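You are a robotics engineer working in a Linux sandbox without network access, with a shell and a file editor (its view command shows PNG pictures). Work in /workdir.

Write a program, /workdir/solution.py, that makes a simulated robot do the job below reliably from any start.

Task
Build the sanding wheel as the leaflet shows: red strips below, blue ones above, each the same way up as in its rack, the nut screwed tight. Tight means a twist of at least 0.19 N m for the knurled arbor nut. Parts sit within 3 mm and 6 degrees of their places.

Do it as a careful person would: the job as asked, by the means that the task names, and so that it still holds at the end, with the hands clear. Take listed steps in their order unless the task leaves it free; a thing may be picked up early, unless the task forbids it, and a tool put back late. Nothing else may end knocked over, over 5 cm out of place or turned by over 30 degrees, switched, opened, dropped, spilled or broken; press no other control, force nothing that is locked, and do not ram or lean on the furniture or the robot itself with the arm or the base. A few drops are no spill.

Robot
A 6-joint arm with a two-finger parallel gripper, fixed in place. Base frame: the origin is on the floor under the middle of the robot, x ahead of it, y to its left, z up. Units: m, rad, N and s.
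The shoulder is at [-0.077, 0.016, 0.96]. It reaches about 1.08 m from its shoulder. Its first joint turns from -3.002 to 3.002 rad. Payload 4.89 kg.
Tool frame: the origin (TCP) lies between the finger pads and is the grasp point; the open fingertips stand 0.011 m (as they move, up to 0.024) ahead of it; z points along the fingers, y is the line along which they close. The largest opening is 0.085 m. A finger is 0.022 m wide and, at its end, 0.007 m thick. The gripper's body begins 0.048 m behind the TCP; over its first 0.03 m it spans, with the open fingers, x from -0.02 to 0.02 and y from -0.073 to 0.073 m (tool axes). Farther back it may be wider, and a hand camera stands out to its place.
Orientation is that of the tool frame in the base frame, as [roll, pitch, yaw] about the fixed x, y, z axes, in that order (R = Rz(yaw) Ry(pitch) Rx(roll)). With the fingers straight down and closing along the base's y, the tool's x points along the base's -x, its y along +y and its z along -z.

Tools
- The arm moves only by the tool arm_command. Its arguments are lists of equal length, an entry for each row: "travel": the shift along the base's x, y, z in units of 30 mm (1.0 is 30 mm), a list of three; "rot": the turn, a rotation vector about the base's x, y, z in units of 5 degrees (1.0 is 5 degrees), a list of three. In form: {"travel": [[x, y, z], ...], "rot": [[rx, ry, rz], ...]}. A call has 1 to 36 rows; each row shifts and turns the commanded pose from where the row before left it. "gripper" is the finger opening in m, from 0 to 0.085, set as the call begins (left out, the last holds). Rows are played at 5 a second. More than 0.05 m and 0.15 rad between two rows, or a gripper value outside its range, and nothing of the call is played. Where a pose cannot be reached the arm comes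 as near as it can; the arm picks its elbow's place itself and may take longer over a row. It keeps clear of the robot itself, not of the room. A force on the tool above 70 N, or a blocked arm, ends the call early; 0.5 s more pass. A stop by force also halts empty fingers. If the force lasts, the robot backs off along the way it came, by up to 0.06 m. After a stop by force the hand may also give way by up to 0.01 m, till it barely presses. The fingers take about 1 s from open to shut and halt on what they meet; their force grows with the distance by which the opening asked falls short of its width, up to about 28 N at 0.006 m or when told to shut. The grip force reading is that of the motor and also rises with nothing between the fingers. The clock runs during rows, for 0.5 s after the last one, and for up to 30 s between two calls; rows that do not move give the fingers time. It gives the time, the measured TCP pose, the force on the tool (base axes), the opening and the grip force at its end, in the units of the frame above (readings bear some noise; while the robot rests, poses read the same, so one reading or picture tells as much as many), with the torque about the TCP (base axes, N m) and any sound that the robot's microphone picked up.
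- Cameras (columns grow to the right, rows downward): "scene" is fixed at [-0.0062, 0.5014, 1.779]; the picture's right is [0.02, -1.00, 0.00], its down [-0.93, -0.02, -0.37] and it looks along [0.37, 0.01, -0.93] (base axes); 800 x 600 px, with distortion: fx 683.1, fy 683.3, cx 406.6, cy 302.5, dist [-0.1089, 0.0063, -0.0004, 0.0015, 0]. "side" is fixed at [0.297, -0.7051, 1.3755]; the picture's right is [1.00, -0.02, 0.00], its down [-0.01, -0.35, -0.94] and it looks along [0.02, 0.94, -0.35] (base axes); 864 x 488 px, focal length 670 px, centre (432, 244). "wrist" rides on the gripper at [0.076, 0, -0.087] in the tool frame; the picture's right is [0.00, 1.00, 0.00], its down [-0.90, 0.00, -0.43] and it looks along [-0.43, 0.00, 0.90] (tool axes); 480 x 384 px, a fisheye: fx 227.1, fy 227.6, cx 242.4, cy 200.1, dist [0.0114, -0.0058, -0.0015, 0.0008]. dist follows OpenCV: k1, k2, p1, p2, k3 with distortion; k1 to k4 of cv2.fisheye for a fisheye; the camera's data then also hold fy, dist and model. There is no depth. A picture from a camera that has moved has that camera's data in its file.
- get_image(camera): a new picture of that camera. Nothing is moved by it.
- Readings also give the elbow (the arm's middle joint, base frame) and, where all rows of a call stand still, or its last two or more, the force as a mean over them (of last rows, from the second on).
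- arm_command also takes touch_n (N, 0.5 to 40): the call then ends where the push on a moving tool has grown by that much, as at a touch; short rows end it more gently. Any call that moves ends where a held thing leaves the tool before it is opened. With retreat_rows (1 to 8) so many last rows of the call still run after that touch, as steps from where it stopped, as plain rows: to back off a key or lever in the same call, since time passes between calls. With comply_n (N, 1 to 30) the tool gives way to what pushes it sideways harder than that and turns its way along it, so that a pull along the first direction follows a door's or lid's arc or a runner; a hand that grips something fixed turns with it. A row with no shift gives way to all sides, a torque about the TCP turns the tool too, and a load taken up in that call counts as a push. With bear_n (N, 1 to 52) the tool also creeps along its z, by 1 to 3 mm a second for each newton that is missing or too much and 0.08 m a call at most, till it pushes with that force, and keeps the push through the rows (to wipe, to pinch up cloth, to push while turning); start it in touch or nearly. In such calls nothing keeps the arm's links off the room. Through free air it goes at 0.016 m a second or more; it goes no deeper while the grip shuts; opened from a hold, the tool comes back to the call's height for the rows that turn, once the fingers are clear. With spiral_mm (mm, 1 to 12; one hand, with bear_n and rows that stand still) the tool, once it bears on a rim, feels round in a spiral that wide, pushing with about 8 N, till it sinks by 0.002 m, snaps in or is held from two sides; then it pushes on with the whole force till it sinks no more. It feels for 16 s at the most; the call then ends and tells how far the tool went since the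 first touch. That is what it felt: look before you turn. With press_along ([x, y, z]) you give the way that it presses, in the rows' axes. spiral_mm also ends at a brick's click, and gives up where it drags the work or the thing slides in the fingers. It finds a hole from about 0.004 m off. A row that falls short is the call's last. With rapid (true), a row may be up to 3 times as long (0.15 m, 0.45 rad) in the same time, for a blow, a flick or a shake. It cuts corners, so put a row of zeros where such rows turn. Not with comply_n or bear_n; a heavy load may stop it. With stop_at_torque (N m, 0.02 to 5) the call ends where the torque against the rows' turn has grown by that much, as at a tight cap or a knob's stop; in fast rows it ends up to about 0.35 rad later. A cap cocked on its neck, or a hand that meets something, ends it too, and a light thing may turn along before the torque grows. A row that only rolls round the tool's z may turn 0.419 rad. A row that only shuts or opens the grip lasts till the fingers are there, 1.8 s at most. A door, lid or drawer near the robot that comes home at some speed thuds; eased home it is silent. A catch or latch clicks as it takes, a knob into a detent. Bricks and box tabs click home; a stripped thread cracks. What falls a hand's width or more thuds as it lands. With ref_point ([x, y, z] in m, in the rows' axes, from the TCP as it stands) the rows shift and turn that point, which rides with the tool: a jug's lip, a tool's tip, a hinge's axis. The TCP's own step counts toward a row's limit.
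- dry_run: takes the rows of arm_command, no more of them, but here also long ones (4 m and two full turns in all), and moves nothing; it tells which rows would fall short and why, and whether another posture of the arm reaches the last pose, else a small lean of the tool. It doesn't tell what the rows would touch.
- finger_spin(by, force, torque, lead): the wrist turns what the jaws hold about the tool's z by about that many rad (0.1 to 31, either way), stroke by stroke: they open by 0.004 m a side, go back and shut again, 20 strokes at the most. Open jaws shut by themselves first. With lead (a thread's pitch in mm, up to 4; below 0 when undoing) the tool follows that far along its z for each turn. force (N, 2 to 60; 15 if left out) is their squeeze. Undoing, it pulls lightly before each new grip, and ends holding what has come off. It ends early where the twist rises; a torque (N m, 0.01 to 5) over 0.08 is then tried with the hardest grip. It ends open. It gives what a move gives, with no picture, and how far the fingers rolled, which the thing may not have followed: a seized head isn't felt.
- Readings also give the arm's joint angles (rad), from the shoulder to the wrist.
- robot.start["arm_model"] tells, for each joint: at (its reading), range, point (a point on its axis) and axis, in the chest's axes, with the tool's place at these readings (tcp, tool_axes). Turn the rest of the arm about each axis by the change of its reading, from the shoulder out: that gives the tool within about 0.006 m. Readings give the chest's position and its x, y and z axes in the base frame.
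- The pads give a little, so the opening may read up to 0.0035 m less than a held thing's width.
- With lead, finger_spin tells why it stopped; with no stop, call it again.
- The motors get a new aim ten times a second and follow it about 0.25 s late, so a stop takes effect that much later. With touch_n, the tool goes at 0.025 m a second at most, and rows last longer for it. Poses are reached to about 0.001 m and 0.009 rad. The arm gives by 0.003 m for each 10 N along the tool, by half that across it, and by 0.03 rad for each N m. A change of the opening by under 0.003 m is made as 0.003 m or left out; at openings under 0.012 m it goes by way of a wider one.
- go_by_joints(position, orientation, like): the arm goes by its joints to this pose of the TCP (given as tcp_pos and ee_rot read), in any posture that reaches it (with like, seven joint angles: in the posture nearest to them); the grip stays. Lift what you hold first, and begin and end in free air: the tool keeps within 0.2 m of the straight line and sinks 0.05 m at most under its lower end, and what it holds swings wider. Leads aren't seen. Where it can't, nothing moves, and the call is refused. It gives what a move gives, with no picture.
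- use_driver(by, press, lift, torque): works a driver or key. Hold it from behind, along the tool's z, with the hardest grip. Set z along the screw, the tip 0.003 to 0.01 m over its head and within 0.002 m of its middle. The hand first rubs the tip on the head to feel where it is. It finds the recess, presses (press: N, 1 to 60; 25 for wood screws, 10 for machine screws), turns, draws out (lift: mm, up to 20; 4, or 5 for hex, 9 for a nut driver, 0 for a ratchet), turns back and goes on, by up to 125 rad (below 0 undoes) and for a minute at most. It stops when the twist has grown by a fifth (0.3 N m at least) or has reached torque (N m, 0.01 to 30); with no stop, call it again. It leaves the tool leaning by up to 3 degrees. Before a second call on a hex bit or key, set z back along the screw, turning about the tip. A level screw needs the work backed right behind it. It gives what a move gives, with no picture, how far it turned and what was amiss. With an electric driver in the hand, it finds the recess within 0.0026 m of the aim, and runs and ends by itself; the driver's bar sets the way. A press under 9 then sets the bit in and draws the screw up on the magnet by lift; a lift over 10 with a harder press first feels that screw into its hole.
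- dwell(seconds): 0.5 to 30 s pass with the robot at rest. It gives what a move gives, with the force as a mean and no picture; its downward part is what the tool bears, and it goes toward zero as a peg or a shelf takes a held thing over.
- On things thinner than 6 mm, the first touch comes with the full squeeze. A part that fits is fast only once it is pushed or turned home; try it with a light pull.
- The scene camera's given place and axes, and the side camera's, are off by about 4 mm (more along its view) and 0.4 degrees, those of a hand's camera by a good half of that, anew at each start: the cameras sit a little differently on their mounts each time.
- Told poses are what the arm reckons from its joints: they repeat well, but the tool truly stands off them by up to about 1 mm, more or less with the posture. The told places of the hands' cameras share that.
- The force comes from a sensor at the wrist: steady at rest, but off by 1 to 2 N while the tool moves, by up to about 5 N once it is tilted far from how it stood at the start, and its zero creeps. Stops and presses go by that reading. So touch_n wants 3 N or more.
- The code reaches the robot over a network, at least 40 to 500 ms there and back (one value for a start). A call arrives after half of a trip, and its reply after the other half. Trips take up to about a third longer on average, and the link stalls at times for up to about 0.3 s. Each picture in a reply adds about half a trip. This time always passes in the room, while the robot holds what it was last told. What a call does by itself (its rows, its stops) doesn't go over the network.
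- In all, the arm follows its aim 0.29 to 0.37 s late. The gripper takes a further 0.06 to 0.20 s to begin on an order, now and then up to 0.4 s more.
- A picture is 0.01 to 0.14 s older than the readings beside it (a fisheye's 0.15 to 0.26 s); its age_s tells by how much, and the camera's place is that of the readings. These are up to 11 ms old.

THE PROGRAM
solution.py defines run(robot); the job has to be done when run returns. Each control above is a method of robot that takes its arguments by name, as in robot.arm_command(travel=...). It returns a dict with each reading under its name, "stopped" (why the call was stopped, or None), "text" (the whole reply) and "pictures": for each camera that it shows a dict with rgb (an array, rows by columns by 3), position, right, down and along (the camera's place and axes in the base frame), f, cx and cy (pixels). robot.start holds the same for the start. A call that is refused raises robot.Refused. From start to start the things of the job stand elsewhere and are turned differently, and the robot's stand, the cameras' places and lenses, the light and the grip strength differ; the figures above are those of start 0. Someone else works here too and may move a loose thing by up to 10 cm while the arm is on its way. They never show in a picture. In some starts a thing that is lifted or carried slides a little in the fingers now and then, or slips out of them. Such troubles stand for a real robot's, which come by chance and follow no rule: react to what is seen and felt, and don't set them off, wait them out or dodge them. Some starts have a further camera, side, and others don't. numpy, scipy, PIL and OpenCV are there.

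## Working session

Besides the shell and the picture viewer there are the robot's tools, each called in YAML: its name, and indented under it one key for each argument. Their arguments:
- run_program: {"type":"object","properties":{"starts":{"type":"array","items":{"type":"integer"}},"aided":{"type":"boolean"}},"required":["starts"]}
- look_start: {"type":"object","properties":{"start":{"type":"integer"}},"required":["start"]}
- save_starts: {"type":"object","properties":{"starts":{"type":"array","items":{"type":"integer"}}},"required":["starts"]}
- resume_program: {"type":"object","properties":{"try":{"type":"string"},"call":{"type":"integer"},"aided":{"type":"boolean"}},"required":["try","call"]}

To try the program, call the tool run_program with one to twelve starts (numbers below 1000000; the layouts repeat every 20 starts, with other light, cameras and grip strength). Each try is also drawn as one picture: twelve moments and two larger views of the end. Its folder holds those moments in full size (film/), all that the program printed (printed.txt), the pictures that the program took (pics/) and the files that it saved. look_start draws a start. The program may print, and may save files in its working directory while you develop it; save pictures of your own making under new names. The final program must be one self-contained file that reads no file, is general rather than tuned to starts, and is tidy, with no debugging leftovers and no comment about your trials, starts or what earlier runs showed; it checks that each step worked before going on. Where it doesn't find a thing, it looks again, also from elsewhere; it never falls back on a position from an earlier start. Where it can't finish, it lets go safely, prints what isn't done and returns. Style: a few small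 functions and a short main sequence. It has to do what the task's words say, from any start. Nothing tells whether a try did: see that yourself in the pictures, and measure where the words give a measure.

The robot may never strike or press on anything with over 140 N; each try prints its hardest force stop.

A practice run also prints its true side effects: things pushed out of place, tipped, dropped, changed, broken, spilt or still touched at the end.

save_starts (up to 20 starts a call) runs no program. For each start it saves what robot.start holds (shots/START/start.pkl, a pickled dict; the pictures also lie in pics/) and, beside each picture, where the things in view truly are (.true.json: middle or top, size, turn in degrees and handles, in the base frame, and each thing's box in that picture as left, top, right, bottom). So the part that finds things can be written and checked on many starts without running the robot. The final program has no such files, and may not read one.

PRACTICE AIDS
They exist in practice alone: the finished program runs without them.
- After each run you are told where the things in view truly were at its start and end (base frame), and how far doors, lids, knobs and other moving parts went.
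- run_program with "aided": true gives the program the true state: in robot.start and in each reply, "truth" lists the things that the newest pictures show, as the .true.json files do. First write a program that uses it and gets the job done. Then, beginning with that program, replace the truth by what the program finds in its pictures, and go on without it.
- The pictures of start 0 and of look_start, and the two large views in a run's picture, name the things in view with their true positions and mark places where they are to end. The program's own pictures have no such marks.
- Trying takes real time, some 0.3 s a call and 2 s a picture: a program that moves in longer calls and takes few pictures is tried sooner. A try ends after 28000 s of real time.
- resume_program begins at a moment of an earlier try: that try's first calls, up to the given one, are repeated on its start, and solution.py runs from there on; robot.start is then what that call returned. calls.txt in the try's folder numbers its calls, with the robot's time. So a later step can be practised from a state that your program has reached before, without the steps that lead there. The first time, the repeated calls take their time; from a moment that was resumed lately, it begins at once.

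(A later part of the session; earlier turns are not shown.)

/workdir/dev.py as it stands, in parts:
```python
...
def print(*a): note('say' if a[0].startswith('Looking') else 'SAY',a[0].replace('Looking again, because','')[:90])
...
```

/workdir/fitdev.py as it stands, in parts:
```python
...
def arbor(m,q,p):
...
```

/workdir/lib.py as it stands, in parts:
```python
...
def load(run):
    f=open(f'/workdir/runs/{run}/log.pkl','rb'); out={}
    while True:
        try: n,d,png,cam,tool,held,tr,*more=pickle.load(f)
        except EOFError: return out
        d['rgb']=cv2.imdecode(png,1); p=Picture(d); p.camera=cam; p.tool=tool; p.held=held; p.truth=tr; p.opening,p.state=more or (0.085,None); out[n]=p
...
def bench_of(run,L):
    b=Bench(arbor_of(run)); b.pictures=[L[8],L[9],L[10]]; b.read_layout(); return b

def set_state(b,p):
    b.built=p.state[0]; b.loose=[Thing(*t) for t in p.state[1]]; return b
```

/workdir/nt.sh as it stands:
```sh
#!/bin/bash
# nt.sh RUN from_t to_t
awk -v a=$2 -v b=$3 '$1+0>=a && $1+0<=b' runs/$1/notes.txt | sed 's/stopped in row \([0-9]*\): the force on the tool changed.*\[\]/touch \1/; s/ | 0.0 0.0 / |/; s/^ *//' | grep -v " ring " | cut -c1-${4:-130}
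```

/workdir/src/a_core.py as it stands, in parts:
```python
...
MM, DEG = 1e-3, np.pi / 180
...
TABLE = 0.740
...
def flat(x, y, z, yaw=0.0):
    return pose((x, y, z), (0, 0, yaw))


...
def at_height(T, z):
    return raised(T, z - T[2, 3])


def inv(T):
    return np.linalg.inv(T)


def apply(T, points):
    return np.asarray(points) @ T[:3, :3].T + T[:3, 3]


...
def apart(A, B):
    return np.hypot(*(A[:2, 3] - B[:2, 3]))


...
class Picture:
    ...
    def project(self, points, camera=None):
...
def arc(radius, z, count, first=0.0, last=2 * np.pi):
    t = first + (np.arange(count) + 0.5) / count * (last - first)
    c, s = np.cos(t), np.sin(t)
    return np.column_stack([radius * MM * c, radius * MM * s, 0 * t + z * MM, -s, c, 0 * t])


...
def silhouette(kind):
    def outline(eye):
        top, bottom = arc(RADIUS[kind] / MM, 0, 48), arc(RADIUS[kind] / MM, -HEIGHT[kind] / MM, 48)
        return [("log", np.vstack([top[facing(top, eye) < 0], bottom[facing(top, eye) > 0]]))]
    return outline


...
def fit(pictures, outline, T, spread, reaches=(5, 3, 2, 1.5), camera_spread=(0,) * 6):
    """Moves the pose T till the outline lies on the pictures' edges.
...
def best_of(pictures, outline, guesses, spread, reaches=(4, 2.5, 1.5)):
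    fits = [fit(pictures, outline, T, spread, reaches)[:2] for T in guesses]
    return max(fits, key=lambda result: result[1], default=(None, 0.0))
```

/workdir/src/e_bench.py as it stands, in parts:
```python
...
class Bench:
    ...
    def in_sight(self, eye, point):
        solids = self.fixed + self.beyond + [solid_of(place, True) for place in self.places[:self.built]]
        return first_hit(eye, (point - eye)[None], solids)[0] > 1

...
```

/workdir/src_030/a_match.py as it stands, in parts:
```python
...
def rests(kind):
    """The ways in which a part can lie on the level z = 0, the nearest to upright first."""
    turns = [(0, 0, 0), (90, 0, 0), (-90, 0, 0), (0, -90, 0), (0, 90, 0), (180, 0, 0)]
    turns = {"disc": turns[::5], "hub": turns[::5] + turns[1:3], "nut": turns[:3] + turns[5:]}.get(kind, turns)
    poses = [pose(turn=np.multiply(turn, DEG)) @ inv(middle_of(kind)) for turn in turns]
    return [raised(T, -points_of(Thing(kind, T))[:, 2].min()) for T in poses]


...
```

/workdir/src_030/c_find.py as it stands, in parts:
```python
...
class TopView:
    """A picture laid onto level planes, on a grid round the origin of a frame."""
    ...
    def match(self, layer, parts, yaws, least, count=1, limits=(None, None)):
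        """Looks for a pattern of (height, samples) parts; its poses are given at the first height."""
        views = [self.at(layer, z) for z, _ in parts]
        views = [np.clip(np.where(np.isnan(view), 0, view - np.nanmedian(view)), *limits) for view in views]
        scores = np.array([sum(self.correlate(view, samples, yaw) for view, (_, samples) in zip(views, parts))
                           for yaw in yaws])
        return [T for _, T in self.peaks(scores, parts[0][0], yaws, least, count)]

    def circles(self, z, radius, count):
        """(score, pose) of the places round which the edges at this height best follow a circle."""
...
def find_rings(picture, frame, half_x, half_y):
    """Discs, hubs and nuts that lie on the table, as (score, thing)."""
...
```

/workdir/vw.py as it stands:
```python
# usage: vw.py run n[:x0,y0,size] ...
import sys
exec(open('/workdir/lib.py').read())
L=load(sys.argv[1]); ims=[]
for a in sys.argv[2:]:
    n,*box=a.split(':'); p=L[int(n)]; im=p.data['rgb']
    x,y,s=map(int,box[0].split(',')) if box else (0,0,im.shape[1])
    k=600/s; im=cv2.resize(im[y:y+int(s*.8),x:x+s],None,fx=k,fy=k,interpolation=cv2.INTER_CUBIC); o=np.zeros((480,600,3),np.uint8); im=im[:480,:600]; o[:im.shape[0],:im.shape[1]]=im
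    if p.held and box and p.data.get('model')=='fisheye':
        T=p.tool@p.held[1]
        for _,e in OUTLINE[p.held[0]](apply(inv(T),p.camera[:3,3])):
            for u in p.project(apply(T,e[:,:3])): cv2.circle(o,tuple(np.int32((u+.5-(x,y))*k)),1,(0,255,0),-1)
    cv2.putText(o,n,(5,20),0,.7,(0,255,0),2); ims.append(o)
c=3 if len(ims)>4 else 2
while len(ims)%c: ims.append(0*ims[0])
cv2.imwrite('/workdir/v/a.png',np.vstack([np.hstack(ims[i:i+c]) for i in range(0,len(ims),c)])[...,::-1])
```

run_program:
  starts: [114,40,109,104,118,106]
  aided: true

```text
start 114: the program ran to its end; ended at 976 s after 479 calls; force stops 0; side effects: none; picture: runs/032_start114/film.png
truly, at the start (base frame, m): flange disc middle [0.249, 0.561, 0.744], turned 98.0 degrees; flange disc middle [0.407, 0.434, 0.744], turned 28.0 degrees; flange disc middle [0.605, 0.344, 0.744], turned 162.0 degrees; slotted hub middle [0.137, 0.701, 0.758], turned 21.0 degrees; long sanding strip middle [0.315, 0.721, 0.763], turned 27.0 degrees; long sanding strip middle [0.332, 0.687, 0.763], turned 27.0 degrees; long sanding strip middle [0.349, 0.653, 0.763], turned 27.0 degrees; long sanding strip middle [0.366, 0.619, 0.763], turned 27.0 degrees; long sanding strip middle [0.383, 0.585, 0.763], turned 27.0 degrees; long sanding strip middle [0.4, 0.552, 0.763], turned 27.0 degrees; slotted hub middle [0.513, 0.412, 0.758], turned 134.0 degrees; short sanding strip middle [0.565, 0.504, 0.763], turned 46.0 degrees; short sanding strip middle [0.592, 0.478, 0.763], turned 46.0 degrees; short sanding strip middle [0.62, 0.451, 0.763], turned 46.0 degrees; short sanding strip middle [0.647, 0.425, 0.763], turned 46.0 degrees; short sanding strip middle [0.674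, 0.398, 0.763], turned 46.0 degrees
truly, at the end (base frame, m): flange disc middle [0.481, 0.537, 0.902], turned 101.0 degrees; flange disc middle [0.481, 0.537, 0.814], turned -2.0 degrees; flange disc middle [0.481, 0.537, 0.858], turned 148.0 degrees; slotted hub middle [0.481, 0.537, 0.88], turned 14.0 degrees; long sanding strip middle [0.45, 0.567, 0.835], turned 136.0 degrees; long sanding strip middle [0.439, 0.525, 0.835], turned -164.0 degrees; long sanding strip middle [0.491, 0.579, 0.835], turned 76.0 degrees; long sanding strip middle [0.471, 0.496, 0.835], turned -104.0 degrees; long sanding strip middle [0.522, 0.55, 0.835], turned 16.0 degrees; long sanding strip middle [0.512, 0.508, 0.835], turned -44.0 degrees; slotted hub middle [0.481, 0.537, 0.836], turned -164.0 degrees; short sanding strip middle [0.446, 0.529, 0.879], turned -166.0 degrees; short sanding strip middle [0.456, 0.563, 0.879], turned 134.0 degrees; short sanding strip middle [0.491, 0.572, 0.879], turned 74.0 degrees; short sanding strip middle [0.471, 0.503, 0.879], turned -106.0 degrees; short sanding strip middle [0.516, 0.546, 0.879], turned 16.0 degrees
  964 p112 SAY The wheel is built and the nut is tight.

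start 40: the program ran to its end; ended at 950 s after 480 calls; force stops 0; side effects: none; picture: runs/032_start40/film.png
truly, at the start (base frame, m): flange disc middle [0.249, 0.616, 0.744], turned 27.0 degrees; flange disc middle [0.318, 0.532, 0.744], turned 100.0 degrees; flange disc middle [0.37, 0.449, 0.744], turned -15.0 degrees; slotted hub middle [0.112, 0.631, 0.758], turned -23.0 degrees; long sanding strip middle [0.276, 0.728, 0.763], turned 45.0 degrees; long sanding strip middle [0.303, 0.702, 0.763], turned 45.0 degrees; long sanding strip middle [0.33, 0.675, 0.763], turned 45.0 degrees; long sanding strip middle [0.356, 0.648, 0.763], turned 45.0 degrees; long sanding strip middle [0.383, 0.621, 0.763], turned 45.0 degrees; long sanding strip middle [0.41, 0.594, 0.763], turned 45.0 degrees; slotted hub middle [0.462, 0.24, 0.758], turned -13.0 degrees; short sanding strip middle [0.521, 0.459, 0.763], turned 43.0 degrees; short sanding strip middle [0.547, 0.431, 0.763], turned 43.0 degrees; short sanding strip middle [0.573, 0.404, 0.763], turned 43.0 degrees; short sanding strip middle [0.599, 0.376, 0.763], turned 43.0 degrees; short sanding strip middle [0.625, 0.349, 0.763], turned 43.0 degrees
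truly, at the end (base frame, m): flange disc middle [0.446, 0.502, 0.902], turned -18.0 degrees; flange disc middle [0.446, 0.502, 0.858], turned 10.0 degrees; flange disc middle [0.446, 0.502, 0.814], turned 121.0 degrees; slotted hub middle [0.446, 0.502, 0.88], turned -45.0 degrees; long sanding strip middle [0.414, 0.532, 0.835], turned 136.0 degrees; long sanding strip middle [0.456, 0.544, 0.835], turned 76.0 degrees; long sanding strip middle [0.404, 0.49, 0.835], turned -164.0 degrees; long sanding strip middle [0.487, 0.514, 0.835], turned 16.0 degrees; long sanding strip middle [0.435, 0.46, 0.835], turned -104.0 degrees; long sanding strip middle [0.477, 0.472, 0.835], turned -44.0 degrees; slotted hub middle [0.446, 0.502, 0.836], turned 16.0 degrees; short sanding strip middle [0.455, 0.537, 0.879], turned 75.0 degrees; short sanding strip middle [0.42, 0.527, 0.879], turned 135.0 degrees; short sanding strip middle [0.411, 0.492, 0.879], turned -165.0 degrees; short sanding strip middle [0.437, 0.467, 0.879], turned -105.0 degrees; short sanding strip middle [0.481, 0.511, 0.879], turned 15.0 degrees
  939 p110 SAY The wheel is built and the nut is tight.

start 109: the program ran to its end; ended at 391 s after 237 calls; force stops 0; side effects: none; picture: runs/032_start109/film.png
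truly, at the start (base frame, m): flange disc middle [0.266, 0.619, 0.744], turned 110.0 degrees; flange disc middle [0.534, 0.341, 0.744], turned -174.0 degrees; flange disc middle [0.588, 0.252, 0.744], turned 73.0 degrees; slotted hub middle [0.362, 0.545, 0.758], turned -62.0 degrees; long sanding strip middle [0.322, 0.737, 0.763], turned 51.0 degrees; long sanding strip middle [0.351, 0.713, 0.763], turned 51.0 degrees; long sanding strip middle [0.381, 0.689, 0.763], turned 51.0 degrees; long sanding strip middle [0.41, 0.665, 0.763], turned 51.0 degrees; long sanding strip middle [0.44, 0.641, 0.763], turned 51.0 degrees; long sanding strip middle [0.469, 0.617, 0.763], turned 51.0 degrees; slotted hub middle [0.246, 0.509, 0.758], turned 104.0 degrees; short sanding strip middle [0.583, 0.439, 0.763], turned 41.0 degrees; short sanding strip middle [0.608, 0.41, 0.763], turned 41.0 degrees; short sanding strip middle [0.633, 0.381, 0.763], turned 41.0 degrees; short sanding strip middle [0.658, 0.352, 0.763], turned 41.0 degrees; short sanding strip middle [0.682, 0.324, 0.763], turned 41.0 degrees
truly, at the end (base frame, m): flange disc middle [0.266, 0.619, 0.744], turned 110.0 degrees; flange disc middle [0.516, 0.503, 0.814], turned -158.0 degrees; flange disc middle [0.588, 0.252, 0.744], turned 73.0 degrees; slotted hub middle [0.516, 0.502, 0.836], turned -46.0 degrees; long sanding strip middle [0.321, 0.737, 0.763], turned 51.0 degrees; long sanding strip middle [0.35, 0.713, 0.763], turned 51.0 degrees; long sanding strip middle [0.38, 0.689, 0.763], turned 51.0 degrees; long sanding strip middle [0.557, 0.513, 0.835], turned 14.0 degrees; long sanding strip middle [0.505, 0.461, 0.835], turned -106.0 degrees; long sanding strip middle [0.546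, 0.471, 0.835], turned -46.0 degrees; slotted hub middle [0.347, 0.461, 0.768], turned -135.0 degrees; short sanding strip middle [0.467, 0.368, 0.757], turned 30.0 degrees; short sanding strip middle [0.41, 0.396, 0.757], turned 30.0 degrees; short sanding strip middle [0.633, 0.381, 0.763], turned 41.0 degrees; short sanding strip middle [0.658, 0.353, 0.763], turned 41.0 degrees; short sanding strip middle [0.682, 0.324, 0.763], turned 41.0 degrees
  366 p47 SAY The wheel is not finished, because there is no free spot on the table. Parts not yet put o

start 104: the program ran to its end; ended at 1040 s after 462 calls; force stops 0; side effects: none; picture: runs/032_start104/film.png
truly, at the start (base frame, m): flange disc middle [0.188, 0.578, 0.744], turned 87.0 degrees; flange disc middle [0.321, 0.434, 0.744], turned 123.0 degrees; flange disc middle [0.613, 0.207, 0.744], turned 116.0 degrees; slotted hub middle [0.529, 0.137, 0.758], turned 45.0 degrees; long sanding strip middle [0.236, 0.679, 0.763], turned 48.0 degrees; long sanding strip middle [0.264, 0.654, 0.763], turned 48.0 degrees; long sanding strip middle [0.293, 0.628, 0.763], turned 48.0 degrees; long sanding strip middle [0.321, 0.603, 0.763], turned 48.0 degrees; long sanding strip middle [0.349, 0.577, 0.763], turned 48.0 degrees; long sanding strip middle [0.377, 0.552, 0.763], turned 48.0 degrees; slotted hub middle [0.444, 0.314, 0.758], turned 168.0 degrees; short sanding strip middle [0.538, 0.396, 0.763], turned 45.0 degrees; short sanding strip middle [0.564, 0.369, 0.763], turned 45.0 degrees; short sanding strip middle [0.591, 0.342, 0.763], turned 45.0 degrees; short sanding strip middle [0.618, 0.316, 0.763], turned 45.0 degrees; short sanding strip middle [0.645, 0.289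, 0.763], turned 45.0 degrees
truly, at the end (base frame, m): flange disc middle [0.446, 0.431, 0.902], turned 72.0 degrees; flange disc middle [0.446, 0.432, 0.814], turned 58.0 degrees; flange disc middle [0.446, 0.431, 0.858], turned 101.0 degrees; slotted hub middle [0.445, 0.432, 0.88], turned 75.0 degrees; long sanding strip middle [0.415, 0.462, 0.835], turned 135.0 degrees; long sanding strip middle [0.457, 0.472, 0.835], turned 75.0 degrees; long sanding strip middle [0.404, 0.42, 0.835], turned -165.0 degrees; long sanding strip middle [0.487, 0.442, 0.835], turned 15.0 degrees; long sanding strip middle [0.434, 0.39, 0.835], turned -105.0 degrees; long sanding strip middle [0.476, 0.4, 0.835], turned -45.0 degrees; slotted hub middle [0.446, 0.431, 0.836], turned -165.0 degrees; short sanding strip middle [0.455, 0.466, 0.879], turned 75.0 degrees; short sanding strip middle [0.42, 0.457, 0.879], turned 135.0 degrees; short sanding strip middle [0.411, 0.422, 0.879], turned -165.0 degrees; short sanding strip middle [0.436, 0.397, 0.879], turned -105.0 degrees; short sanding strip middle [0.48, 0.441, 0.879], turned 15.0 degrees
 1029 p108 SAY The wheel is built and the nut is tight.

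start 118: the program ran to its end; ended at 970 s after 521 calls; force stops 0; side effects: none; picture: runs/032_start118/film.png
truly, at the start (base frame, m): flange disc middle [0.563, 0.133, 0.744], turned 174.0 degrees; flange disc middle [0.475, 0.265, 0.744], turned -148.0 degrees; flange disc middle [0.47, -0.03, 0.744], turned -20.0 degrees; slotted hub middle [0.572, -0.05, 0.758], turned 32.0 degrees; long sanding strip middle [0.588, 0.396, 0.763], turned 14.0 degrees; long sanding strip middle [0.598, 0.36, 0.763], turned 14.0 degrees; long sanding strip middle [0.607, 0.323, 0.763], turned 14.0 degrees; long sanding strip middle [0.616, 0.286, 0.763], turned 14.0 degrees; long sanding strip middle [0.626, 0.249, 0.763], turned 14.0 degrees; long sanding strip middle [0.635, 0.212, 0.763], turned 14.0 degrees; slotted hub middle [0.451, 0.071, 0.758], turned 44.0 degrees; short sanding strip middle [0.66, 0.0, 0.763], turned 0.0 degrees; short sanding strip middle [0.66, -0.038, 0.763], turned 0.0 degrees; short sanding strip middle [0.66, -0.076, 0.763], turned 0.0 degrees; short sanding strip middle [0.66, -0.114, 0.763], turned 0.0 degrees; short sanding strip middle [0.66, -0.152, 0.763], turned 0.0 degrees
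truly, at the end (base frame, m): flange disc middle [0.62, 0.09, 0.814], turned 9.0 degrees; flange disc middle [0.62, 0.09, 0.902], turned -134.0 degrees; flange disc middle [0.62, 0.09, 0.858], turned 9.0 degrees; slotted hub middle [0.62, 0.09, 0.836], turned 30.0 degrees; long sanding strip middle [0.621, 0.133, 0.835], turned 90.0 degrees; long sanding strip middle [0.583, 0.112, 0.835], turned 150.0 degrees; long sanding strip middle [0.657, 0.112, 0.835], turned 30.0 degrees; long sanding strip middle [0.582, 0.069, 0.835], turned -150.0 degrees; long sanding strip middle [0.657, 0.068, 0.835], turned -30.0 degrees; long sanding strip middle [0.62, 0.047, 0.835], turned -90.0 degrees; slotted hub middle [0.62, 0.09, 0.88], turned 88.0 degrees; short sanding strip middle [0.588, 0.073, 0.879], turned -151.0 degrees; short sanding strip middle [0.62, 0.126, 0.879], turned 89.0 degrees; short sanding strip middle [0.589, 0.108, 0.879], turned 150.0 degrees; short sanding strip middle [0.651, 0.107, 0.879], turned 29.0 degrees; short sanding strip middle [0.651, 0.071, 0.879], turned -32.0 degrees
  959 p118 SAY The wheel is built and the nut is tight.

start 106: the program ran to its end; ended at 1003 s after 486 calls; force stops 0; side effects: none; picture: runs/032_start106/film.png
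truly, at the start (base frame, m): flange disc middle [0.209, 0.439, 0.744], turned 53.0 degrees; flange disc middle [0.166, 0.54, 0.744], turned -38.0 degrees; flange disc middle [0.569, 0.124, 0.744], turned 175.0 degrees; slotted hub middle [0.407, 0.351, 0.758], turned -149.0 degrees; long sanding strip middle [0.254, 0.596, 0.763], turned 53.0 degrees; long sanding strip middle [0.284, 0.573, 0.763], turned 53.0 degrees; long sanding strip middle [0.314, 0.55, 0.763], turned 53.0 degrees; long sanding strip middle [0.345, 0.527, 0.763], turned 53.0 degrees; long sanding strip middle [0.375, 0.505, 0.763], turned 53.0 degrees; long sanding strip middle [0.405, 0.482, 0.763], turned 53.0 degrees; slotted hub middle [0.305, 0.409, 0.758], turned -115.0 degrees; short sanding strip middle [0.542, 0.344, 0.763], turned 32.0 degrees; short sanding strip middle [0.562, 0.311, 0.763], turned 32.0 degrees; short sanding strip middle [0.583, 0.279, 0.763], turned 32.0 degrees; short sanding strip middle [0.603, 0.247, 0.763], turned 32.0 degrees; short sanding strip middle [0.623, 0.215, 0.763], turned 32.0 degrees
truly, at the end (base frame, m): flange disc middle [0.481, 0.396, 0.814], turned -8.0 degrees; flange disc middle [0.481, 0.396, 0.902], turned 37.0 degrees; flange disc middle [0.481, 0.396, 0.858], turned 175.0 degrees; slotted hub middle [0.481, 0.396, 0.836], turned -46.0 degrees; long sanding strip middle [0.451, 0.427, 0.835], turned 134.0 degrees; long sanding strip middle [0.439, 0.386, 0.835], turned -166.0 degrees; long sanding strip middle [0.493, 0.437, 0.835], turned 74.0 degrees; long sanding strip middle [0.469, 0.355, 0.835], turned -106.0 degrees; long sanding strip middle [0.523, 0.406, 0.835], turned 14.0 degrees; long sanding strip middle [0.511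, 0.365, 0.835], turned -46.0 degrees; slotted hub middle [0.481, 0.396, 0.88], turned -164.0 degrees; short sanding strip middle [0.49, 0.431, 0.879], turned 76.0 degrees; short sanding strip middle [0.507, 0.371, 0.879], turned -44.0 degrees; short sanding strip middle [0.455, 0.421, 0.879], turned 136.0 degrees; short sanding strip middle [0.446, 0.387, 0.879], turned -164.0 degrees; short sanding strip middle [0.515, 0.406, 0.879], turned 16.0 degrees
  991 p110 SAY The wheel is built and the nut is tight.
```

```bash
cd /workdir; ./nt.sh 032_start109 130 400 150 | head -120; grep " ring " runs/032_start109/notes.txt | cut -c1-80
```

```text
134 p22 held disc 0.889 [-0.1 0.0 -0.5 |0.0]
142 p22 lower disc [0.3 0.0 -0.8 | -0.1 -0.0 -0.1]
145 p23 on arbor disc 0.890 0.786 [-0.3 0.5 -1.9 |-0.0]
145 p23 STEP 1 hub
150 p23 take blue [91.2 -15.4 40.5 |86.0] [92.9 8.1 47.5 | -180.0 0.0 -94.0] 0.006
150 p24 refit blue 0.901 [0.5 0.4 0.0 |-0.0]
163 p24 put blue [55.3 -147.4 34.5 |75.0]
165 p24   reply touch 8 F [0.2, 0.0, 0.5] w 0.008
165 p24 lower blue [0.6 -0.5 -0.8 | 0.1 0.0 0.1]
173 p24 take hub [-139.7 -78.2 36.0 |-0.0] [-140.0 -73.2 42.4 | 180.0 -35.0 -87.0] 0.012
173 p25 refit hub 0.730 [-0.0 -0.4 0.0 |41.9]
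180 p26 held hub 0.652 [-0.6 -1.0 0.1 | -0.0 0.0 0.0]
182 p26 rooms [4, 4, 4, 4, 3, 3]
186 p27 held hub 0.765 [0.0 -0.0 -0.0 | -0.0 0.0 1.4]
194 p27   reply touch 26 F [0.3, 0.8, 2.2] w 0.056
194 p27 lower hub [0.8 -0.7 -0.2 | -0.2 0.1 0.4]
197 p28 on arbor hub 0.813 0.389 [-0.4 0.5 -1.4 |-0.0]
197 p28 STEP 2 red
203 p28 take blue [129.1 -18.0 40.5 |86.0] [130.8 5.4 47.5 | -180.0 0.0 -94.0] 0.006
203 p29 refit blue 0.887 [0.2 0.7 0.0 |-0.2]
215 p29 put blue [-4.7 -167.4 34.5 |75.0]
217 p29   reply touch 8 F [-0.1, 0.5, 1.0] w 0.008
217 p29 lower blue [0.5 -0.4 0.2 | -0.0 0.4 -0.1]
226 p29 take red [-111.6 22.8 40.5 |96.5] [-114.3 46.1 47.5 | 180.0 0.0 -83.5] 0.006
226 p30 refit red 0.897 [1.1 0.1 0.0 |-0.4]
232 p31 held red 0.795 [-1.1 0.1 -0.3 |0.0]
241 p32 held red 0.909 [0.1 -0.2 -0.1 |-0.0]
241 p32 hub 0.681 [-0.2 0.0 0.0 |-0.0]
243 p32 aim [-0.3 0.3 39.2 | -0.1 0.1 -0.1]
248 p32 lower red [-0.1 0.2 -1.2 | 0.0 0.2 -0.1]
249 p33 hub 0.556 [-0.2 0.1 0.0 |-0.8]
254 p34 in slot 0.826 [0.2 -0.2 -0.2 |-1.6]
254 p34 STEP 3 red
261 p34 take red [-149.4 18.5 40.5 |96.5] [-152.0 41.8 47.5 | 180.0 0.0 -83.5] 0.006
261 p35 refit red 0.945 [0.5 0.7 0.0 |-0.5]
268 p36 held red 0.841 [-1.7 0.0 -0.3 | -0.0 0.0 -0.0]
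278 p37 held red 0.909 [0.1 -0.1 -0.3 |-0.0]
278 p37 hub 0.750 [-0.4 -0.4 0.0 |-1.0]
280 p37 aim [-0.4 0.2 39.8 | 0.1 -0.2 0.0]
282 p37   reply touch 7 F [0.2, 0.6, 0.8] w 0.008
289 p37   reply stopped in row 2: it sank and bears again, or is held from two sides; the commanded pose i ['the tool went since the first touch:[0.00
289 p37 spiral [-1.6 0.3 -0.4 | 0.3 0.2 0.0]
290 p38 hub 0.594 [0.2 -0.2 0.0 |-2.5]
292 p39 hub 0.602 [-0.0 -0.2 0.0 |-2.5]
293 p40 hub 0.612 [-0.1 -0.1 0.0 |-1.1]
298 p41 in slot 0.805 [1.4 -1.3 -1.8 |3.0]
298 p41 STEP 4 red
307 p41 take red [-187.1 14.2 40.5 |96.5] [-189.8 37.5 47.5 | 180.0 0.0 -83.5] 0.006
307 p42 refit red 0.916 [1.3 0.7 0.0 |0.0]
314 p43 held red 0.773 [-1.1 -0.2 -0.2 | -0.0 0.0 0.0]
320 p44 held red 0.955 [0.1 0.0 -0.3 | -0.0 0.0 0.0]
320 p44 hub 0.750 [0.1 -0.1 0.0 |-0.7]
322 p44 aim [0.1 0.4 38.8 | 0.1 0.0 -0.2]
326 p44 lower red [-0.0 0.1 -1.2 | 0.1 0.1 -0.2]
328 p45 hub 0.536 [-0.3 -0.4 0.0 |1.1]
334 p46 in slot 0.728 [-0.7 1.0 8.8 |-1.9]
334 p46 STEP 5 red
344 p46 take nut [-52.2 -53.2 18.5 |-0.0] [-56.3 -58.6 28.0 | 180.0 -35.0 53.0] 0.009
344 p47 refit nut 0.706 [-0.0 -0.5 0.0 |0.0]
353 p47 say  there is no free spot on the table.
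355 p47 say  there is no free spot on the table.
357 p47 say  there is no free spot on the table.
359 p47 say  there is no free spot on the table.
361 p47 say  there is no free spot on the table.
364 p47 say  there is no free spot on the table.
365 p47 say  there is no free spot on the table.
366 p47 say  there is no free spot on the table.
366 p47 SAY The wheel is not finished, because there is no free spot on the table. Parts not yet put o
379 p47   reply touch 11 F [1.8, -0.2, 0.5] w 0.035
379 p47 lower nut [0.2 -0.0 19.2 |0.0]
   44 p10 ring disc 1.962 [228.1 -126.2 8.0 | 0.0 0.0 -0.0]
   44 p10 ring disc 1.951 [125.8 -100.7 8.0 | 0.0 0.0 -0.0]
   44 p10 ring disc 1.933 [-259.8 -93.6 8.0 | 0.0 0.0 -0.0]
   44 p10 ring nut 1.733 [-52.2 -53.2 18.5 | 0.0 0.0 -0.0]
   44 p10 ring hub 1.659 [-139.7 -78.2 36.0 | 0.0 0.0 -0.0]
   64 p14 ring disc 1.962 [228.1 -126.2 8.0 | 0.0 0.0 -0.0]
   64 p14 ring disc 1.951 [125.8 -100.7 8.0 | 0.0 0.0 -0.0]
   64 p14 ring disc 1.941 [-259.1 -93.6 8.0 | 0.0 0.0 -0.0]
   64 p14 ring nut 1.733 [-52.2 -53.2 18.5 | 0.0 0.0 -0.0]
   64 p14 ring hub 1.659 [-139.7 -78.2 36.0 | 0.0 0.0 -0.0]
```

View /workdir/runs/032_start109/film.png

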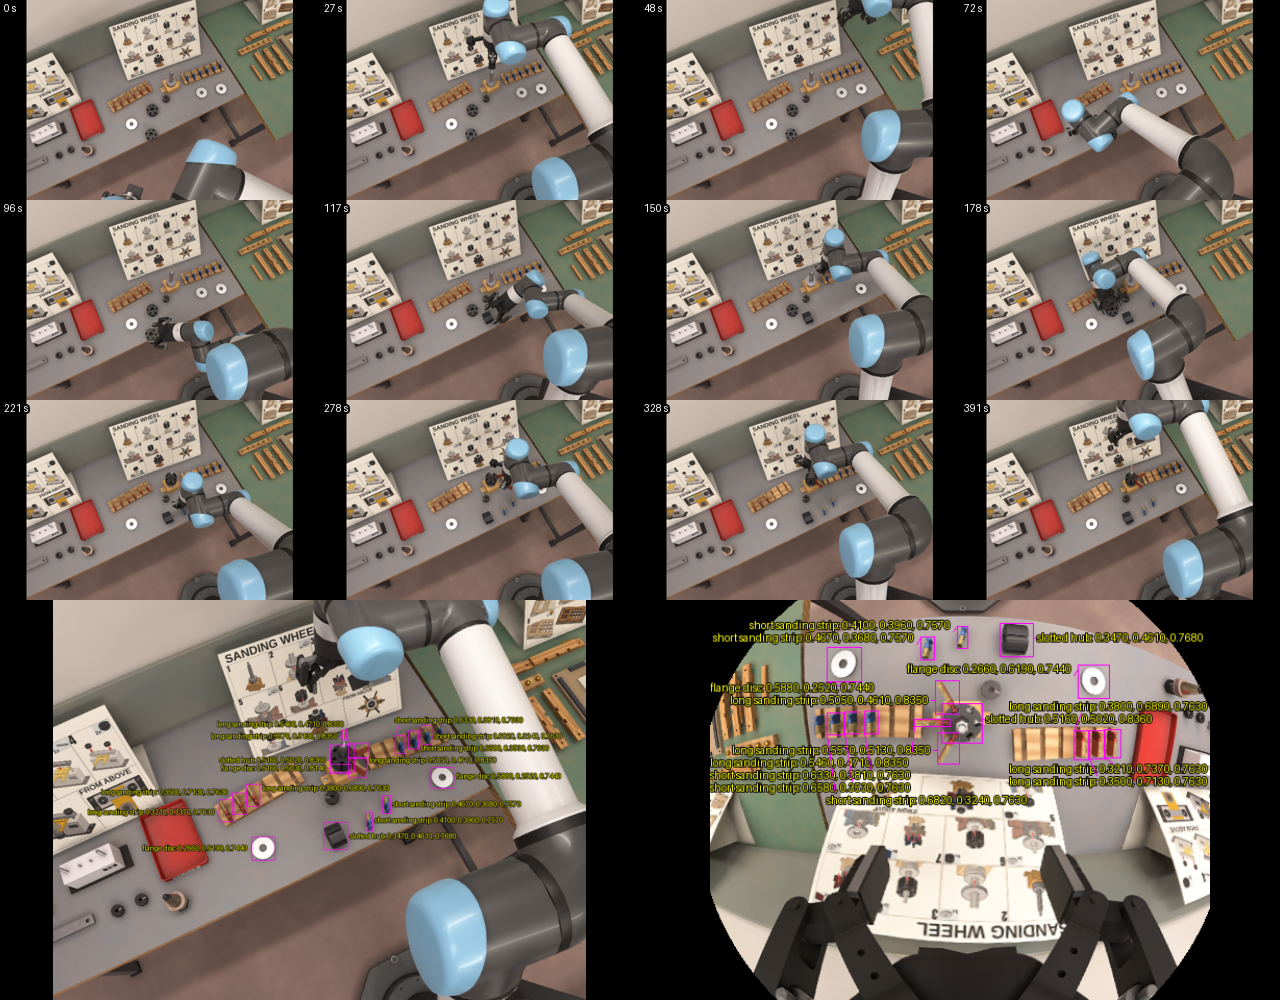

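```bash
cd /workdir; ./nt.sh 032_start109 0 134 170; python3 vw.py 032_start109 8 9 15 16 17 18
```

```text
27 p7 arbor 0.913 [514.8 502.0 740.0 |-45.0] [-1.6 -1.2 -3.1 | -0.1 0.0 0.1]
59 p13 no way [-300.0 120.0 360.0 | 180.0 0.0 -90.0]
64 p14 clue hub 0.512 [-194.0, -176.0, 5.0]
64 p14 clue hub 0.150 [-158.0, -152.0, 25.0]
64 p14 clue hub 0.129 [-8.0, 4.0, 115.0]
64 p14 clue hub 0.111 [-242.0, -188.0, 5.0]
83 p18 fits [251.1 492.5 768.0 | -90.0 0.0 -169.5] [262, 246, 231, 261, 245, 228, 251, 235, 239, 273, 256, 242]
83 p18 lies hub 0.816 [251.1 492.5 768.0 | -90.0 0.0 -169.5]
83 p18 STEP 0 disc
94 p18 take hub [-179.7 -193.3 28.0 | -90.0 0.0 -124.5] [-186.0 -189.0 31.3 | 180.0 45.0 -34.5] 0.011
94 p19 refit hub 0.689 [4.4 0.0 3.6 | -0.0 -2.3 0.0]
111 p19 put hub [-80.0 -150.0 36.0 |90.0]
112 p19   reply touch 4 F [0.2, 0.5, -0.1] w 0.056
112 p19 lower hub [0.3 -0.6 13.8 | -0.0 -0.0 0.0]
120 p19 take disc [125.8 -100.7 8.0 |-0.0] [127.6 -96.1 23.6 | -180.0 -35.0 -111.0] 0.012
120 p20 refit disc 1.000 [0.4 0.2 0.0 |0.0]
127 p21 held disc 0.933 [-0.1 -0.5 -0.4 |-0.0]
129 p21 rooms [3, 3, 3, 3, 3, 3, 3, 3, 3, 3, 3, 3, 3, 3, 3, 3, 3, 2, 2, 2, 2, 2, 2, -1000]
134 p22 held disc 0.889 [-0.1 0.0 -0.5 |0.0]
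```

View /workdir/v/a.png

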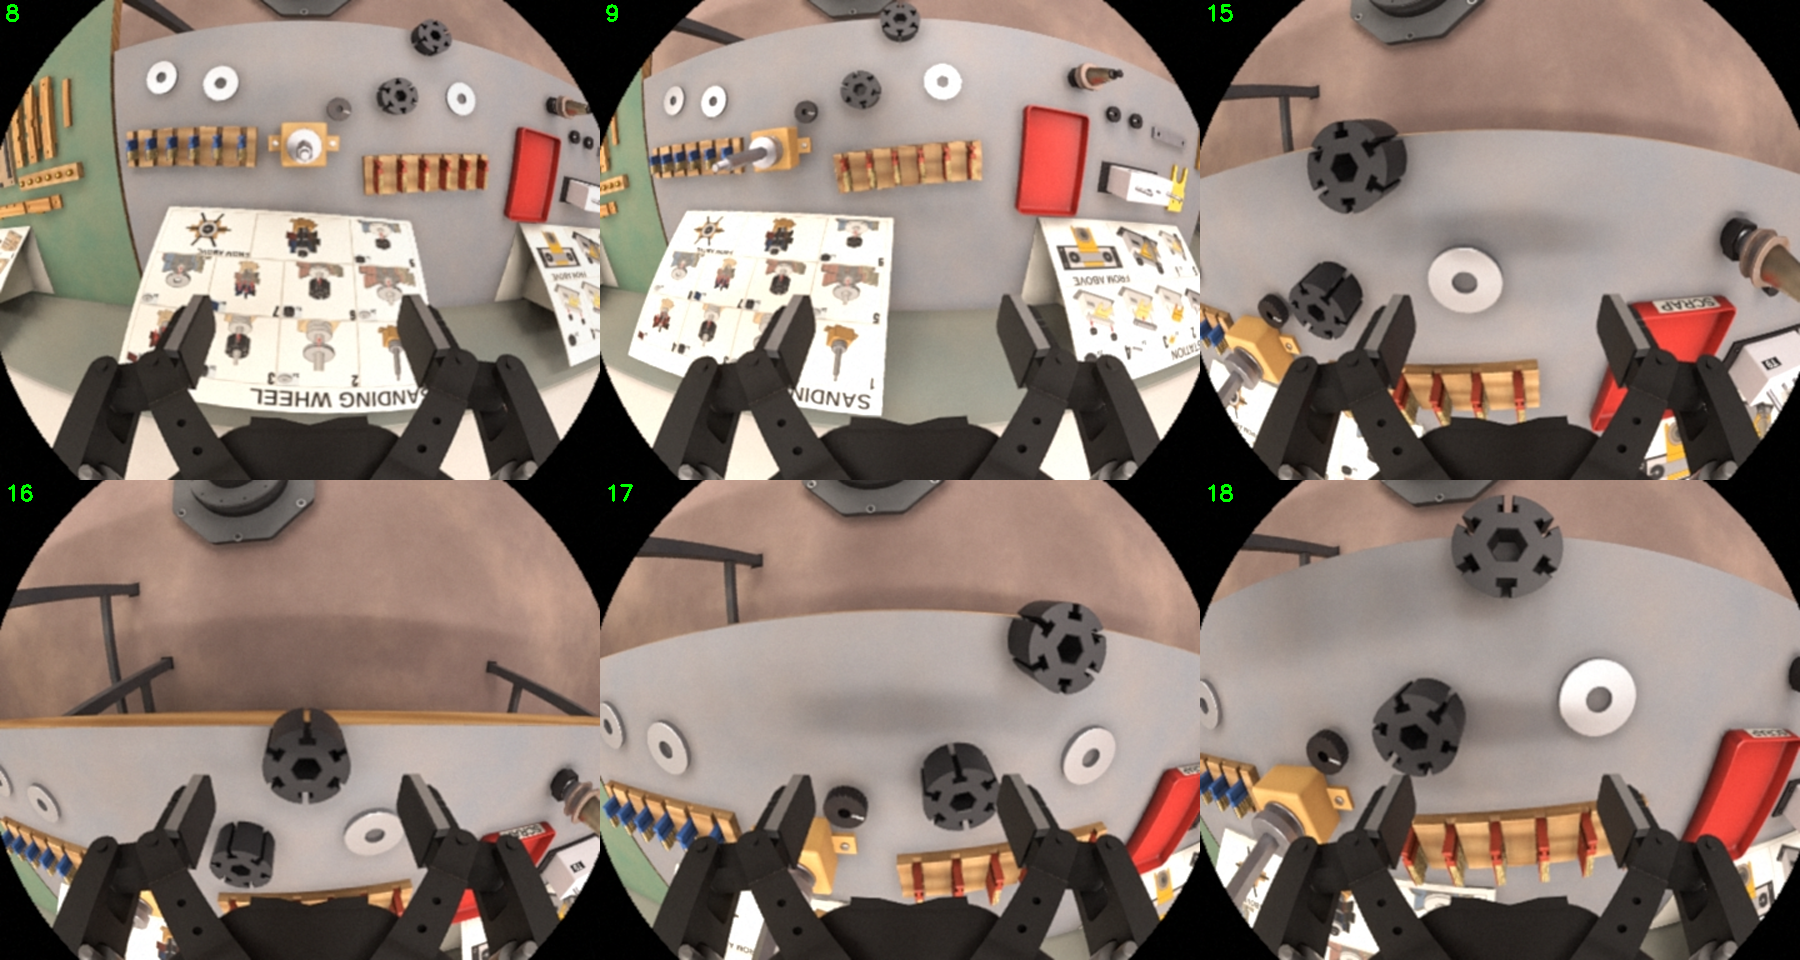

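```bash
cd /workdir; cat > t57.py <<'E'
exec(open('/workdir/lib.py').read())
import sys
for run in sys.argv[1:]:
    L=load(run); b=bench_of(run,L)
    hubs=[apply(inv(b.arbor),t['centre']) for t in L[8].truth+L[9].truth+L[10].truth if 'hub' in t['name']]
    h=min(hubs,key=lambda c:c[1]); print(run,(h/MM).round()); H=b.arbor@flat(h[0],h[1],0.036)
    for n in range(8,15):
        p=L[n]; x=np.clip(apply(inv(b.arbor),p.camera[:3,3])[0],-0.2,0.2)
        view=TopView(p,b.arbor@flat(x,0,0),0.2,0.3)
        c=[(round(float(s),2),round(apart(T,H)/MM)) for s,T in view.circles(TABLE+0.036,0.028,30) if apart(T,H)<0.03]
        px=p.project(apply(H,arc(28,0,12)[:,:3]))
        T,seen,_=fit([p],silhouette('hub'),H,(4,4,0,0,0,0),(5,3,1.5))
        print(n,round(x,2),c,round(seen,2),px.min(0).round(),px.max(0).round(),b.in_sight(p.camera[:3,3],at_height(H,TABLE+0.005)[:3,3]), [round(s,2) for s,t in find_rings(p,b.arbor@flat(x,0,0),0.2,0.3) if apart(t.pose,H)<0.02])
E
python3 t57.py 032_start109 030_start58 032_start118
```

```text
032_start109 [-195. -185.   18.]
8 0.0 [(0.54, 18)] 0.58 [334.  15.] [360.  42.] True []
9 -0.2 [(0.52, 17)] 0.71 [223.   1.] [254.  28.] True []
10 0.2 [] 0.42 [-1000. -1000.] [433.  64.] True []
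11 0.2 [] 0.0 [-1000. -1000.] [-1000. -1000.] True []
12 0.08 [] 0.29 [-1000. -1000.] [384.  10.] True []
13 -0.1 [] 0.0 [280. -33.] [309. -10.] True []
14 -0.2 [] 0.54 [168.  -9.] [197.  17.] True []
030_start58 [  19. -170.   18.]
8 -0.0 [(0.63, 12)] 0.73 [215.   6.] [246.  33.] True []
9 -0.2 [] 0.46 [112.  20.] [137.  47.] True []
10 0.2 [(0.6, 17)] 0.56 [328.  16.] [355.  43.] True []
11 0.2 [] 0.56 [-1000. -1000.] [383.  19.] True []
12 0.08 [] 0.0 [258. -32.] [288.  -9.] True []
13 -0.1 [] 0.12 [162. -28.] [191.  -5.] True []
14 -0.2 [] 0.46 [-1000. -1000.] [95. 28.] True []
032_start118 [  20. -168.   18.]
8 0.0 [(0.61, 13)] 0.69 [216.   8.] [247.  35.] True []
9 -0.2 [] 0.44 [112.  22.] [137.  49.] True []
10 0.2 [(0.63, 17)] 0.48 [327.  17.] [354.  44.] True []
11 0.2 [] 0.48 [-1000. -1000.] [383.  19.] True []
12 0.08 [] 0.08 [261. -30.] [292.  -7.] True []
13 -0.1 [] 0.21 [160. -26.] [189.  -2.] True []
14 -0.2 [] 0.42 [-1000. -1000.] [96. 28.] True []
```

```bash
cd /workdir; cat > t58.py <<'E'
exec(open('/workdir/lib.py').read())
import sys,os,re
note=lambda *a:None
for run in sorted(r for r in os.listdir('runs') if int(r[:3])>=26 and os.path.exists(f'runs/{r}/notes.txt')):
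    lines=open(f'runs/{run}/notes.txt').read().splitlines()
    if not any('lies hub' in l for l in lines): continue
    L=load(run)
    try: b=bench_of(run,L)
    except Exception: continue
    for i,l in enumerate(lines):
        m=re.match(r' *(\d+) p(\d+) lies hub (\S+) \[(\S+) (\S+) (\S+) \| (\S+) (\S+)',l)
        if not m or float(m[3])<0.3: continue
        n=int(m[2]); j=i-1
        while int(re.match(r' *\d+ p(\d+)',lines[j])[1])==n: j-=1
        n0=max(int(re.match(r' *\d+ p(\d+)',lines[j])[1]),n-4)
        ps=[L[k] for k in range(n0+1,n+1)]
        if not ps[-1].state: continue
        set_state(b,ps[-1]); pt=np.array([float(m[4]),float(m[5]),float(m[6])])*MM
        tr=min((t for p in ps for t in p.truth or [] if 'hub' in t['name']),key=lambda t:np.linalg.norm(t['centre']-pt),default=None)
        views=[b.view(p,'hub') for p in ps]; t0=time.time()
        T,share,score=match(views,'hub',[flat(*pt[:2],TABLE)@rests('hub')[0]],(10,10,0,0,0,15))
        U,seen=best_of(ps,hub_outline,[flat(*T[:3,3],a*DEG) for a in range(0,60,15)],(5,5,0,0,0,8),(7,4,2.5,1.5))
        print(run,n,len(ps),m[3],m[7],m[8],'truth',tr and (tr['tilt'],tr['centre'][2],round(np.hypot(*(tr['centre']-U[:3,3])[:2])/MM)),'up share %.2f seen %.2f'%(share,seen),'%.1fs'%(time.time()-t0))
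E
python3 t58.py
```

```text
026_start26 27 4 0.344 80.9 -4.8 truth (0, 0.758, 2) up share 0.19 seen 0.37 0.5s
026_start26 59 4 0.311 79.6 -8.2 truth (0, 0.758, 1) up share 0.17 seen 0.34 0.5s
026_start26 80 1 0.712 -47.3 9.6 truth (0, 0.758, 446) up share 0.63 seen 0.05 0.1s
026_start26 128 4 0.325 85.2 -9.8 truth (0, 0.758, 2) up share 0.17 seen 0.36 0.5s
026_start26 176 4 0.321 73.3 -11.4 truth (0, 0.758, 2) up share 0.18 seen 0.34 0.5s
026_start29 18 4 0.909 -0.0 0.0 truth (0, 0.758, 1) up share 0.87 seen 0.65 0.4s
028_start31 82 3 0.955 -90.0 0.0 truth (90, 0.768, 4) up share 0.81 seen 0.14 0.3s
028_start38 18 4 0.925 0.0 0.0 truth (0, 0.758, 1) up share 0.93 seen 0.48 0.4s
028_start38 39 4 0.973 0.0 0.0 truth (0, 0.758, 1) up share 0.97 seen 0.46 0.4s
029_start38 18 4 0.934 0.0 0.0 truth (0, 0.758, 1) up share 0.93 seen 0.50 0.3s
029_start38 31 4 0.970 0.0 0.0 truth (0, 0.758, 1) up share 0.96 seen 0.46 0.3s
029_start38 48 4 0.838 90.0 0.0 truth (0, 0.836, 7) up share -0.44 seen 0.12 0.3s
029_start38 52 4 0.937 0.0 0.0 truth (0, 0.758, 1) up share 0.94 seen 0.46 0.3s
029_start38 65 4 0.984 0.0 0.0 truth (0, 0.758, 1) up share 0.98 seen 0.46 0.3s
029_start38 77 4 0.987 -90.0 0.0 truth (90, 0.768, 3) up share 0.89 seen 0.14 0.4s
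029_start38 81 4 0.914 0.0 0.0 truth (0, 0.758, 1) up share 0.91 seen 0.48 0.4s
029_start38 93 4 0.977 0.0 0.0 truth (0, 0.758, 1) up share 0.98 seen 0.47 0.4s
029_start38 94 1 0.857 -127.4 -14.1 truth (0, 0.758, 492) up share 0.86 seen 0.04 0.1s
029_start38 106 4 0.909 180.0 0.0 truth (0, 0.758, 1) up share 0.90 seen 0.44 0.4s
029_start38 107 1 0.871 -90.0 0.0 truth (0, 0.758, 505) up share 0.99 seen 0.03 0.1s
029_start38 119 4 0.970 0.0 0.0 truth (0, 0.758, 1) up share 0.97 seen 0.47 0.4s
029_start38 120 1 0.854 90.0 0.0 truth (0, 0.758, 504) up share 0.99 seen 0.03 0.1s
029_start38 132 4 0.964 0.0 0.0 truth (0, 0.758, 1) up share 0.96 seen 0.48 0.4s
029_start38 133 1 0.909 54.4 20.3 truth (0, 0.758, 498) up share 0.96 seen 0.03 0.1s
029_start53 29 1 0.882 90.0 0.0 truth (0, 0.758, 450) up share 0.91 seen 0.03 0.1s
029_start53 43 1 0.971 90.0 0.0 truth (0, 0.836, 322) up share 0.98 seen 0.04 0.1s
029_start53 56 1 0.952 90.0 0.0 truth (0, 0.836, 327) up share 0.94 seen 0.03 0.1s
029_start53 65 1 0.870 -100.5 -7.1 truth (0, 0.836, 324) up share 0.74 seen 0.04 0.1s
029_start53 74 1 0.949 -96.1 1.0 truth (0, 0.836, 305) up share 0.88 seen 0.03 0.1s
029_start53 83 1 0.939 90.0 0.0 truth (0, 0.836, 326) up share 0.99 seen 0.04 0.1s
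029_start53 102 1 0.847 -90.0 -0.0 truth (0, 0.836, 287) up share 0.84 seen 0.08 0.1s
029_start53 115 1 0.950 90.0 0.0 truth (0, 0.836, 311) up share 0.97 seen 0.05 0.1s
029_start53 149 1 0.835 90.0 0.0 truth (0, 0.836, 340) up share 0.78 seen 0.04 0.1s
029_start53 157 1 0.867 114.4 -22.4 truth (0, 0.836, 330) up share 0.77 seen 0.04 0.1s
029_start53 166 1 0.833 90.0 0.0 truth (0, 0.836, 310) up share 0.80 seen 0.03 0.1s
029_start53 175 1 0.763 -90.0 0.0 truth (0, 0.836, 323) up share 0.78 seen 0.05 0.1s
029_start53 184 1 0.804 -90.0 0.0 truth (0, 0.836, 330) up share 0.78 seen 0.05 0.1s
029_start53 193 1 0.720 -90.0 0.0 truth (0, 0.836, 328) up share 0.69 seen 0.05 0.1s
029_start53 201 1 0.448 -108.3 13.8 truth (0, 0.836, 329) up share 0.23 seen 0.19 0.1s
030_start58 18 4 0.827 0.0 0.0 truth (0, 0.758, 1) up share 0.82 seen 0.56 0.4s
030_start58 62 4 0.777 -90.0 0.0 truth (0, 0.758, 1) up share 0.71 seen 0.56 0.3s
030_start58 79 4 0.745 -90.0 -0.0 truth (0, 0.758, 1) up share 0.68 seen 0.55 0.4s
030_start58 119 4 0.889 90.0 0.0 truth (90, 0.768, 2) up share 0.78 seen 0.14 0.4s
030_start58 132 4 0.913 90.0 0.0 truth (90, 0.768, 2) up share 0.78 seen 0.11 0.4s
030_start73 89 4 0.985 -90.0 -0.0 truth (90, 0.768, 2) up share 0.88 seen 0.13 0.3s
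032_start109 18 4 0.816 -90.0 0.0 truth (0, 0.758, 1) up share 0.89 seen 0.55 0.3s
032_start118 18 4 0.823 0.0 0.0 truth (0, 0.758, 2) up share 0.82 seen 0.48 0.4s
```

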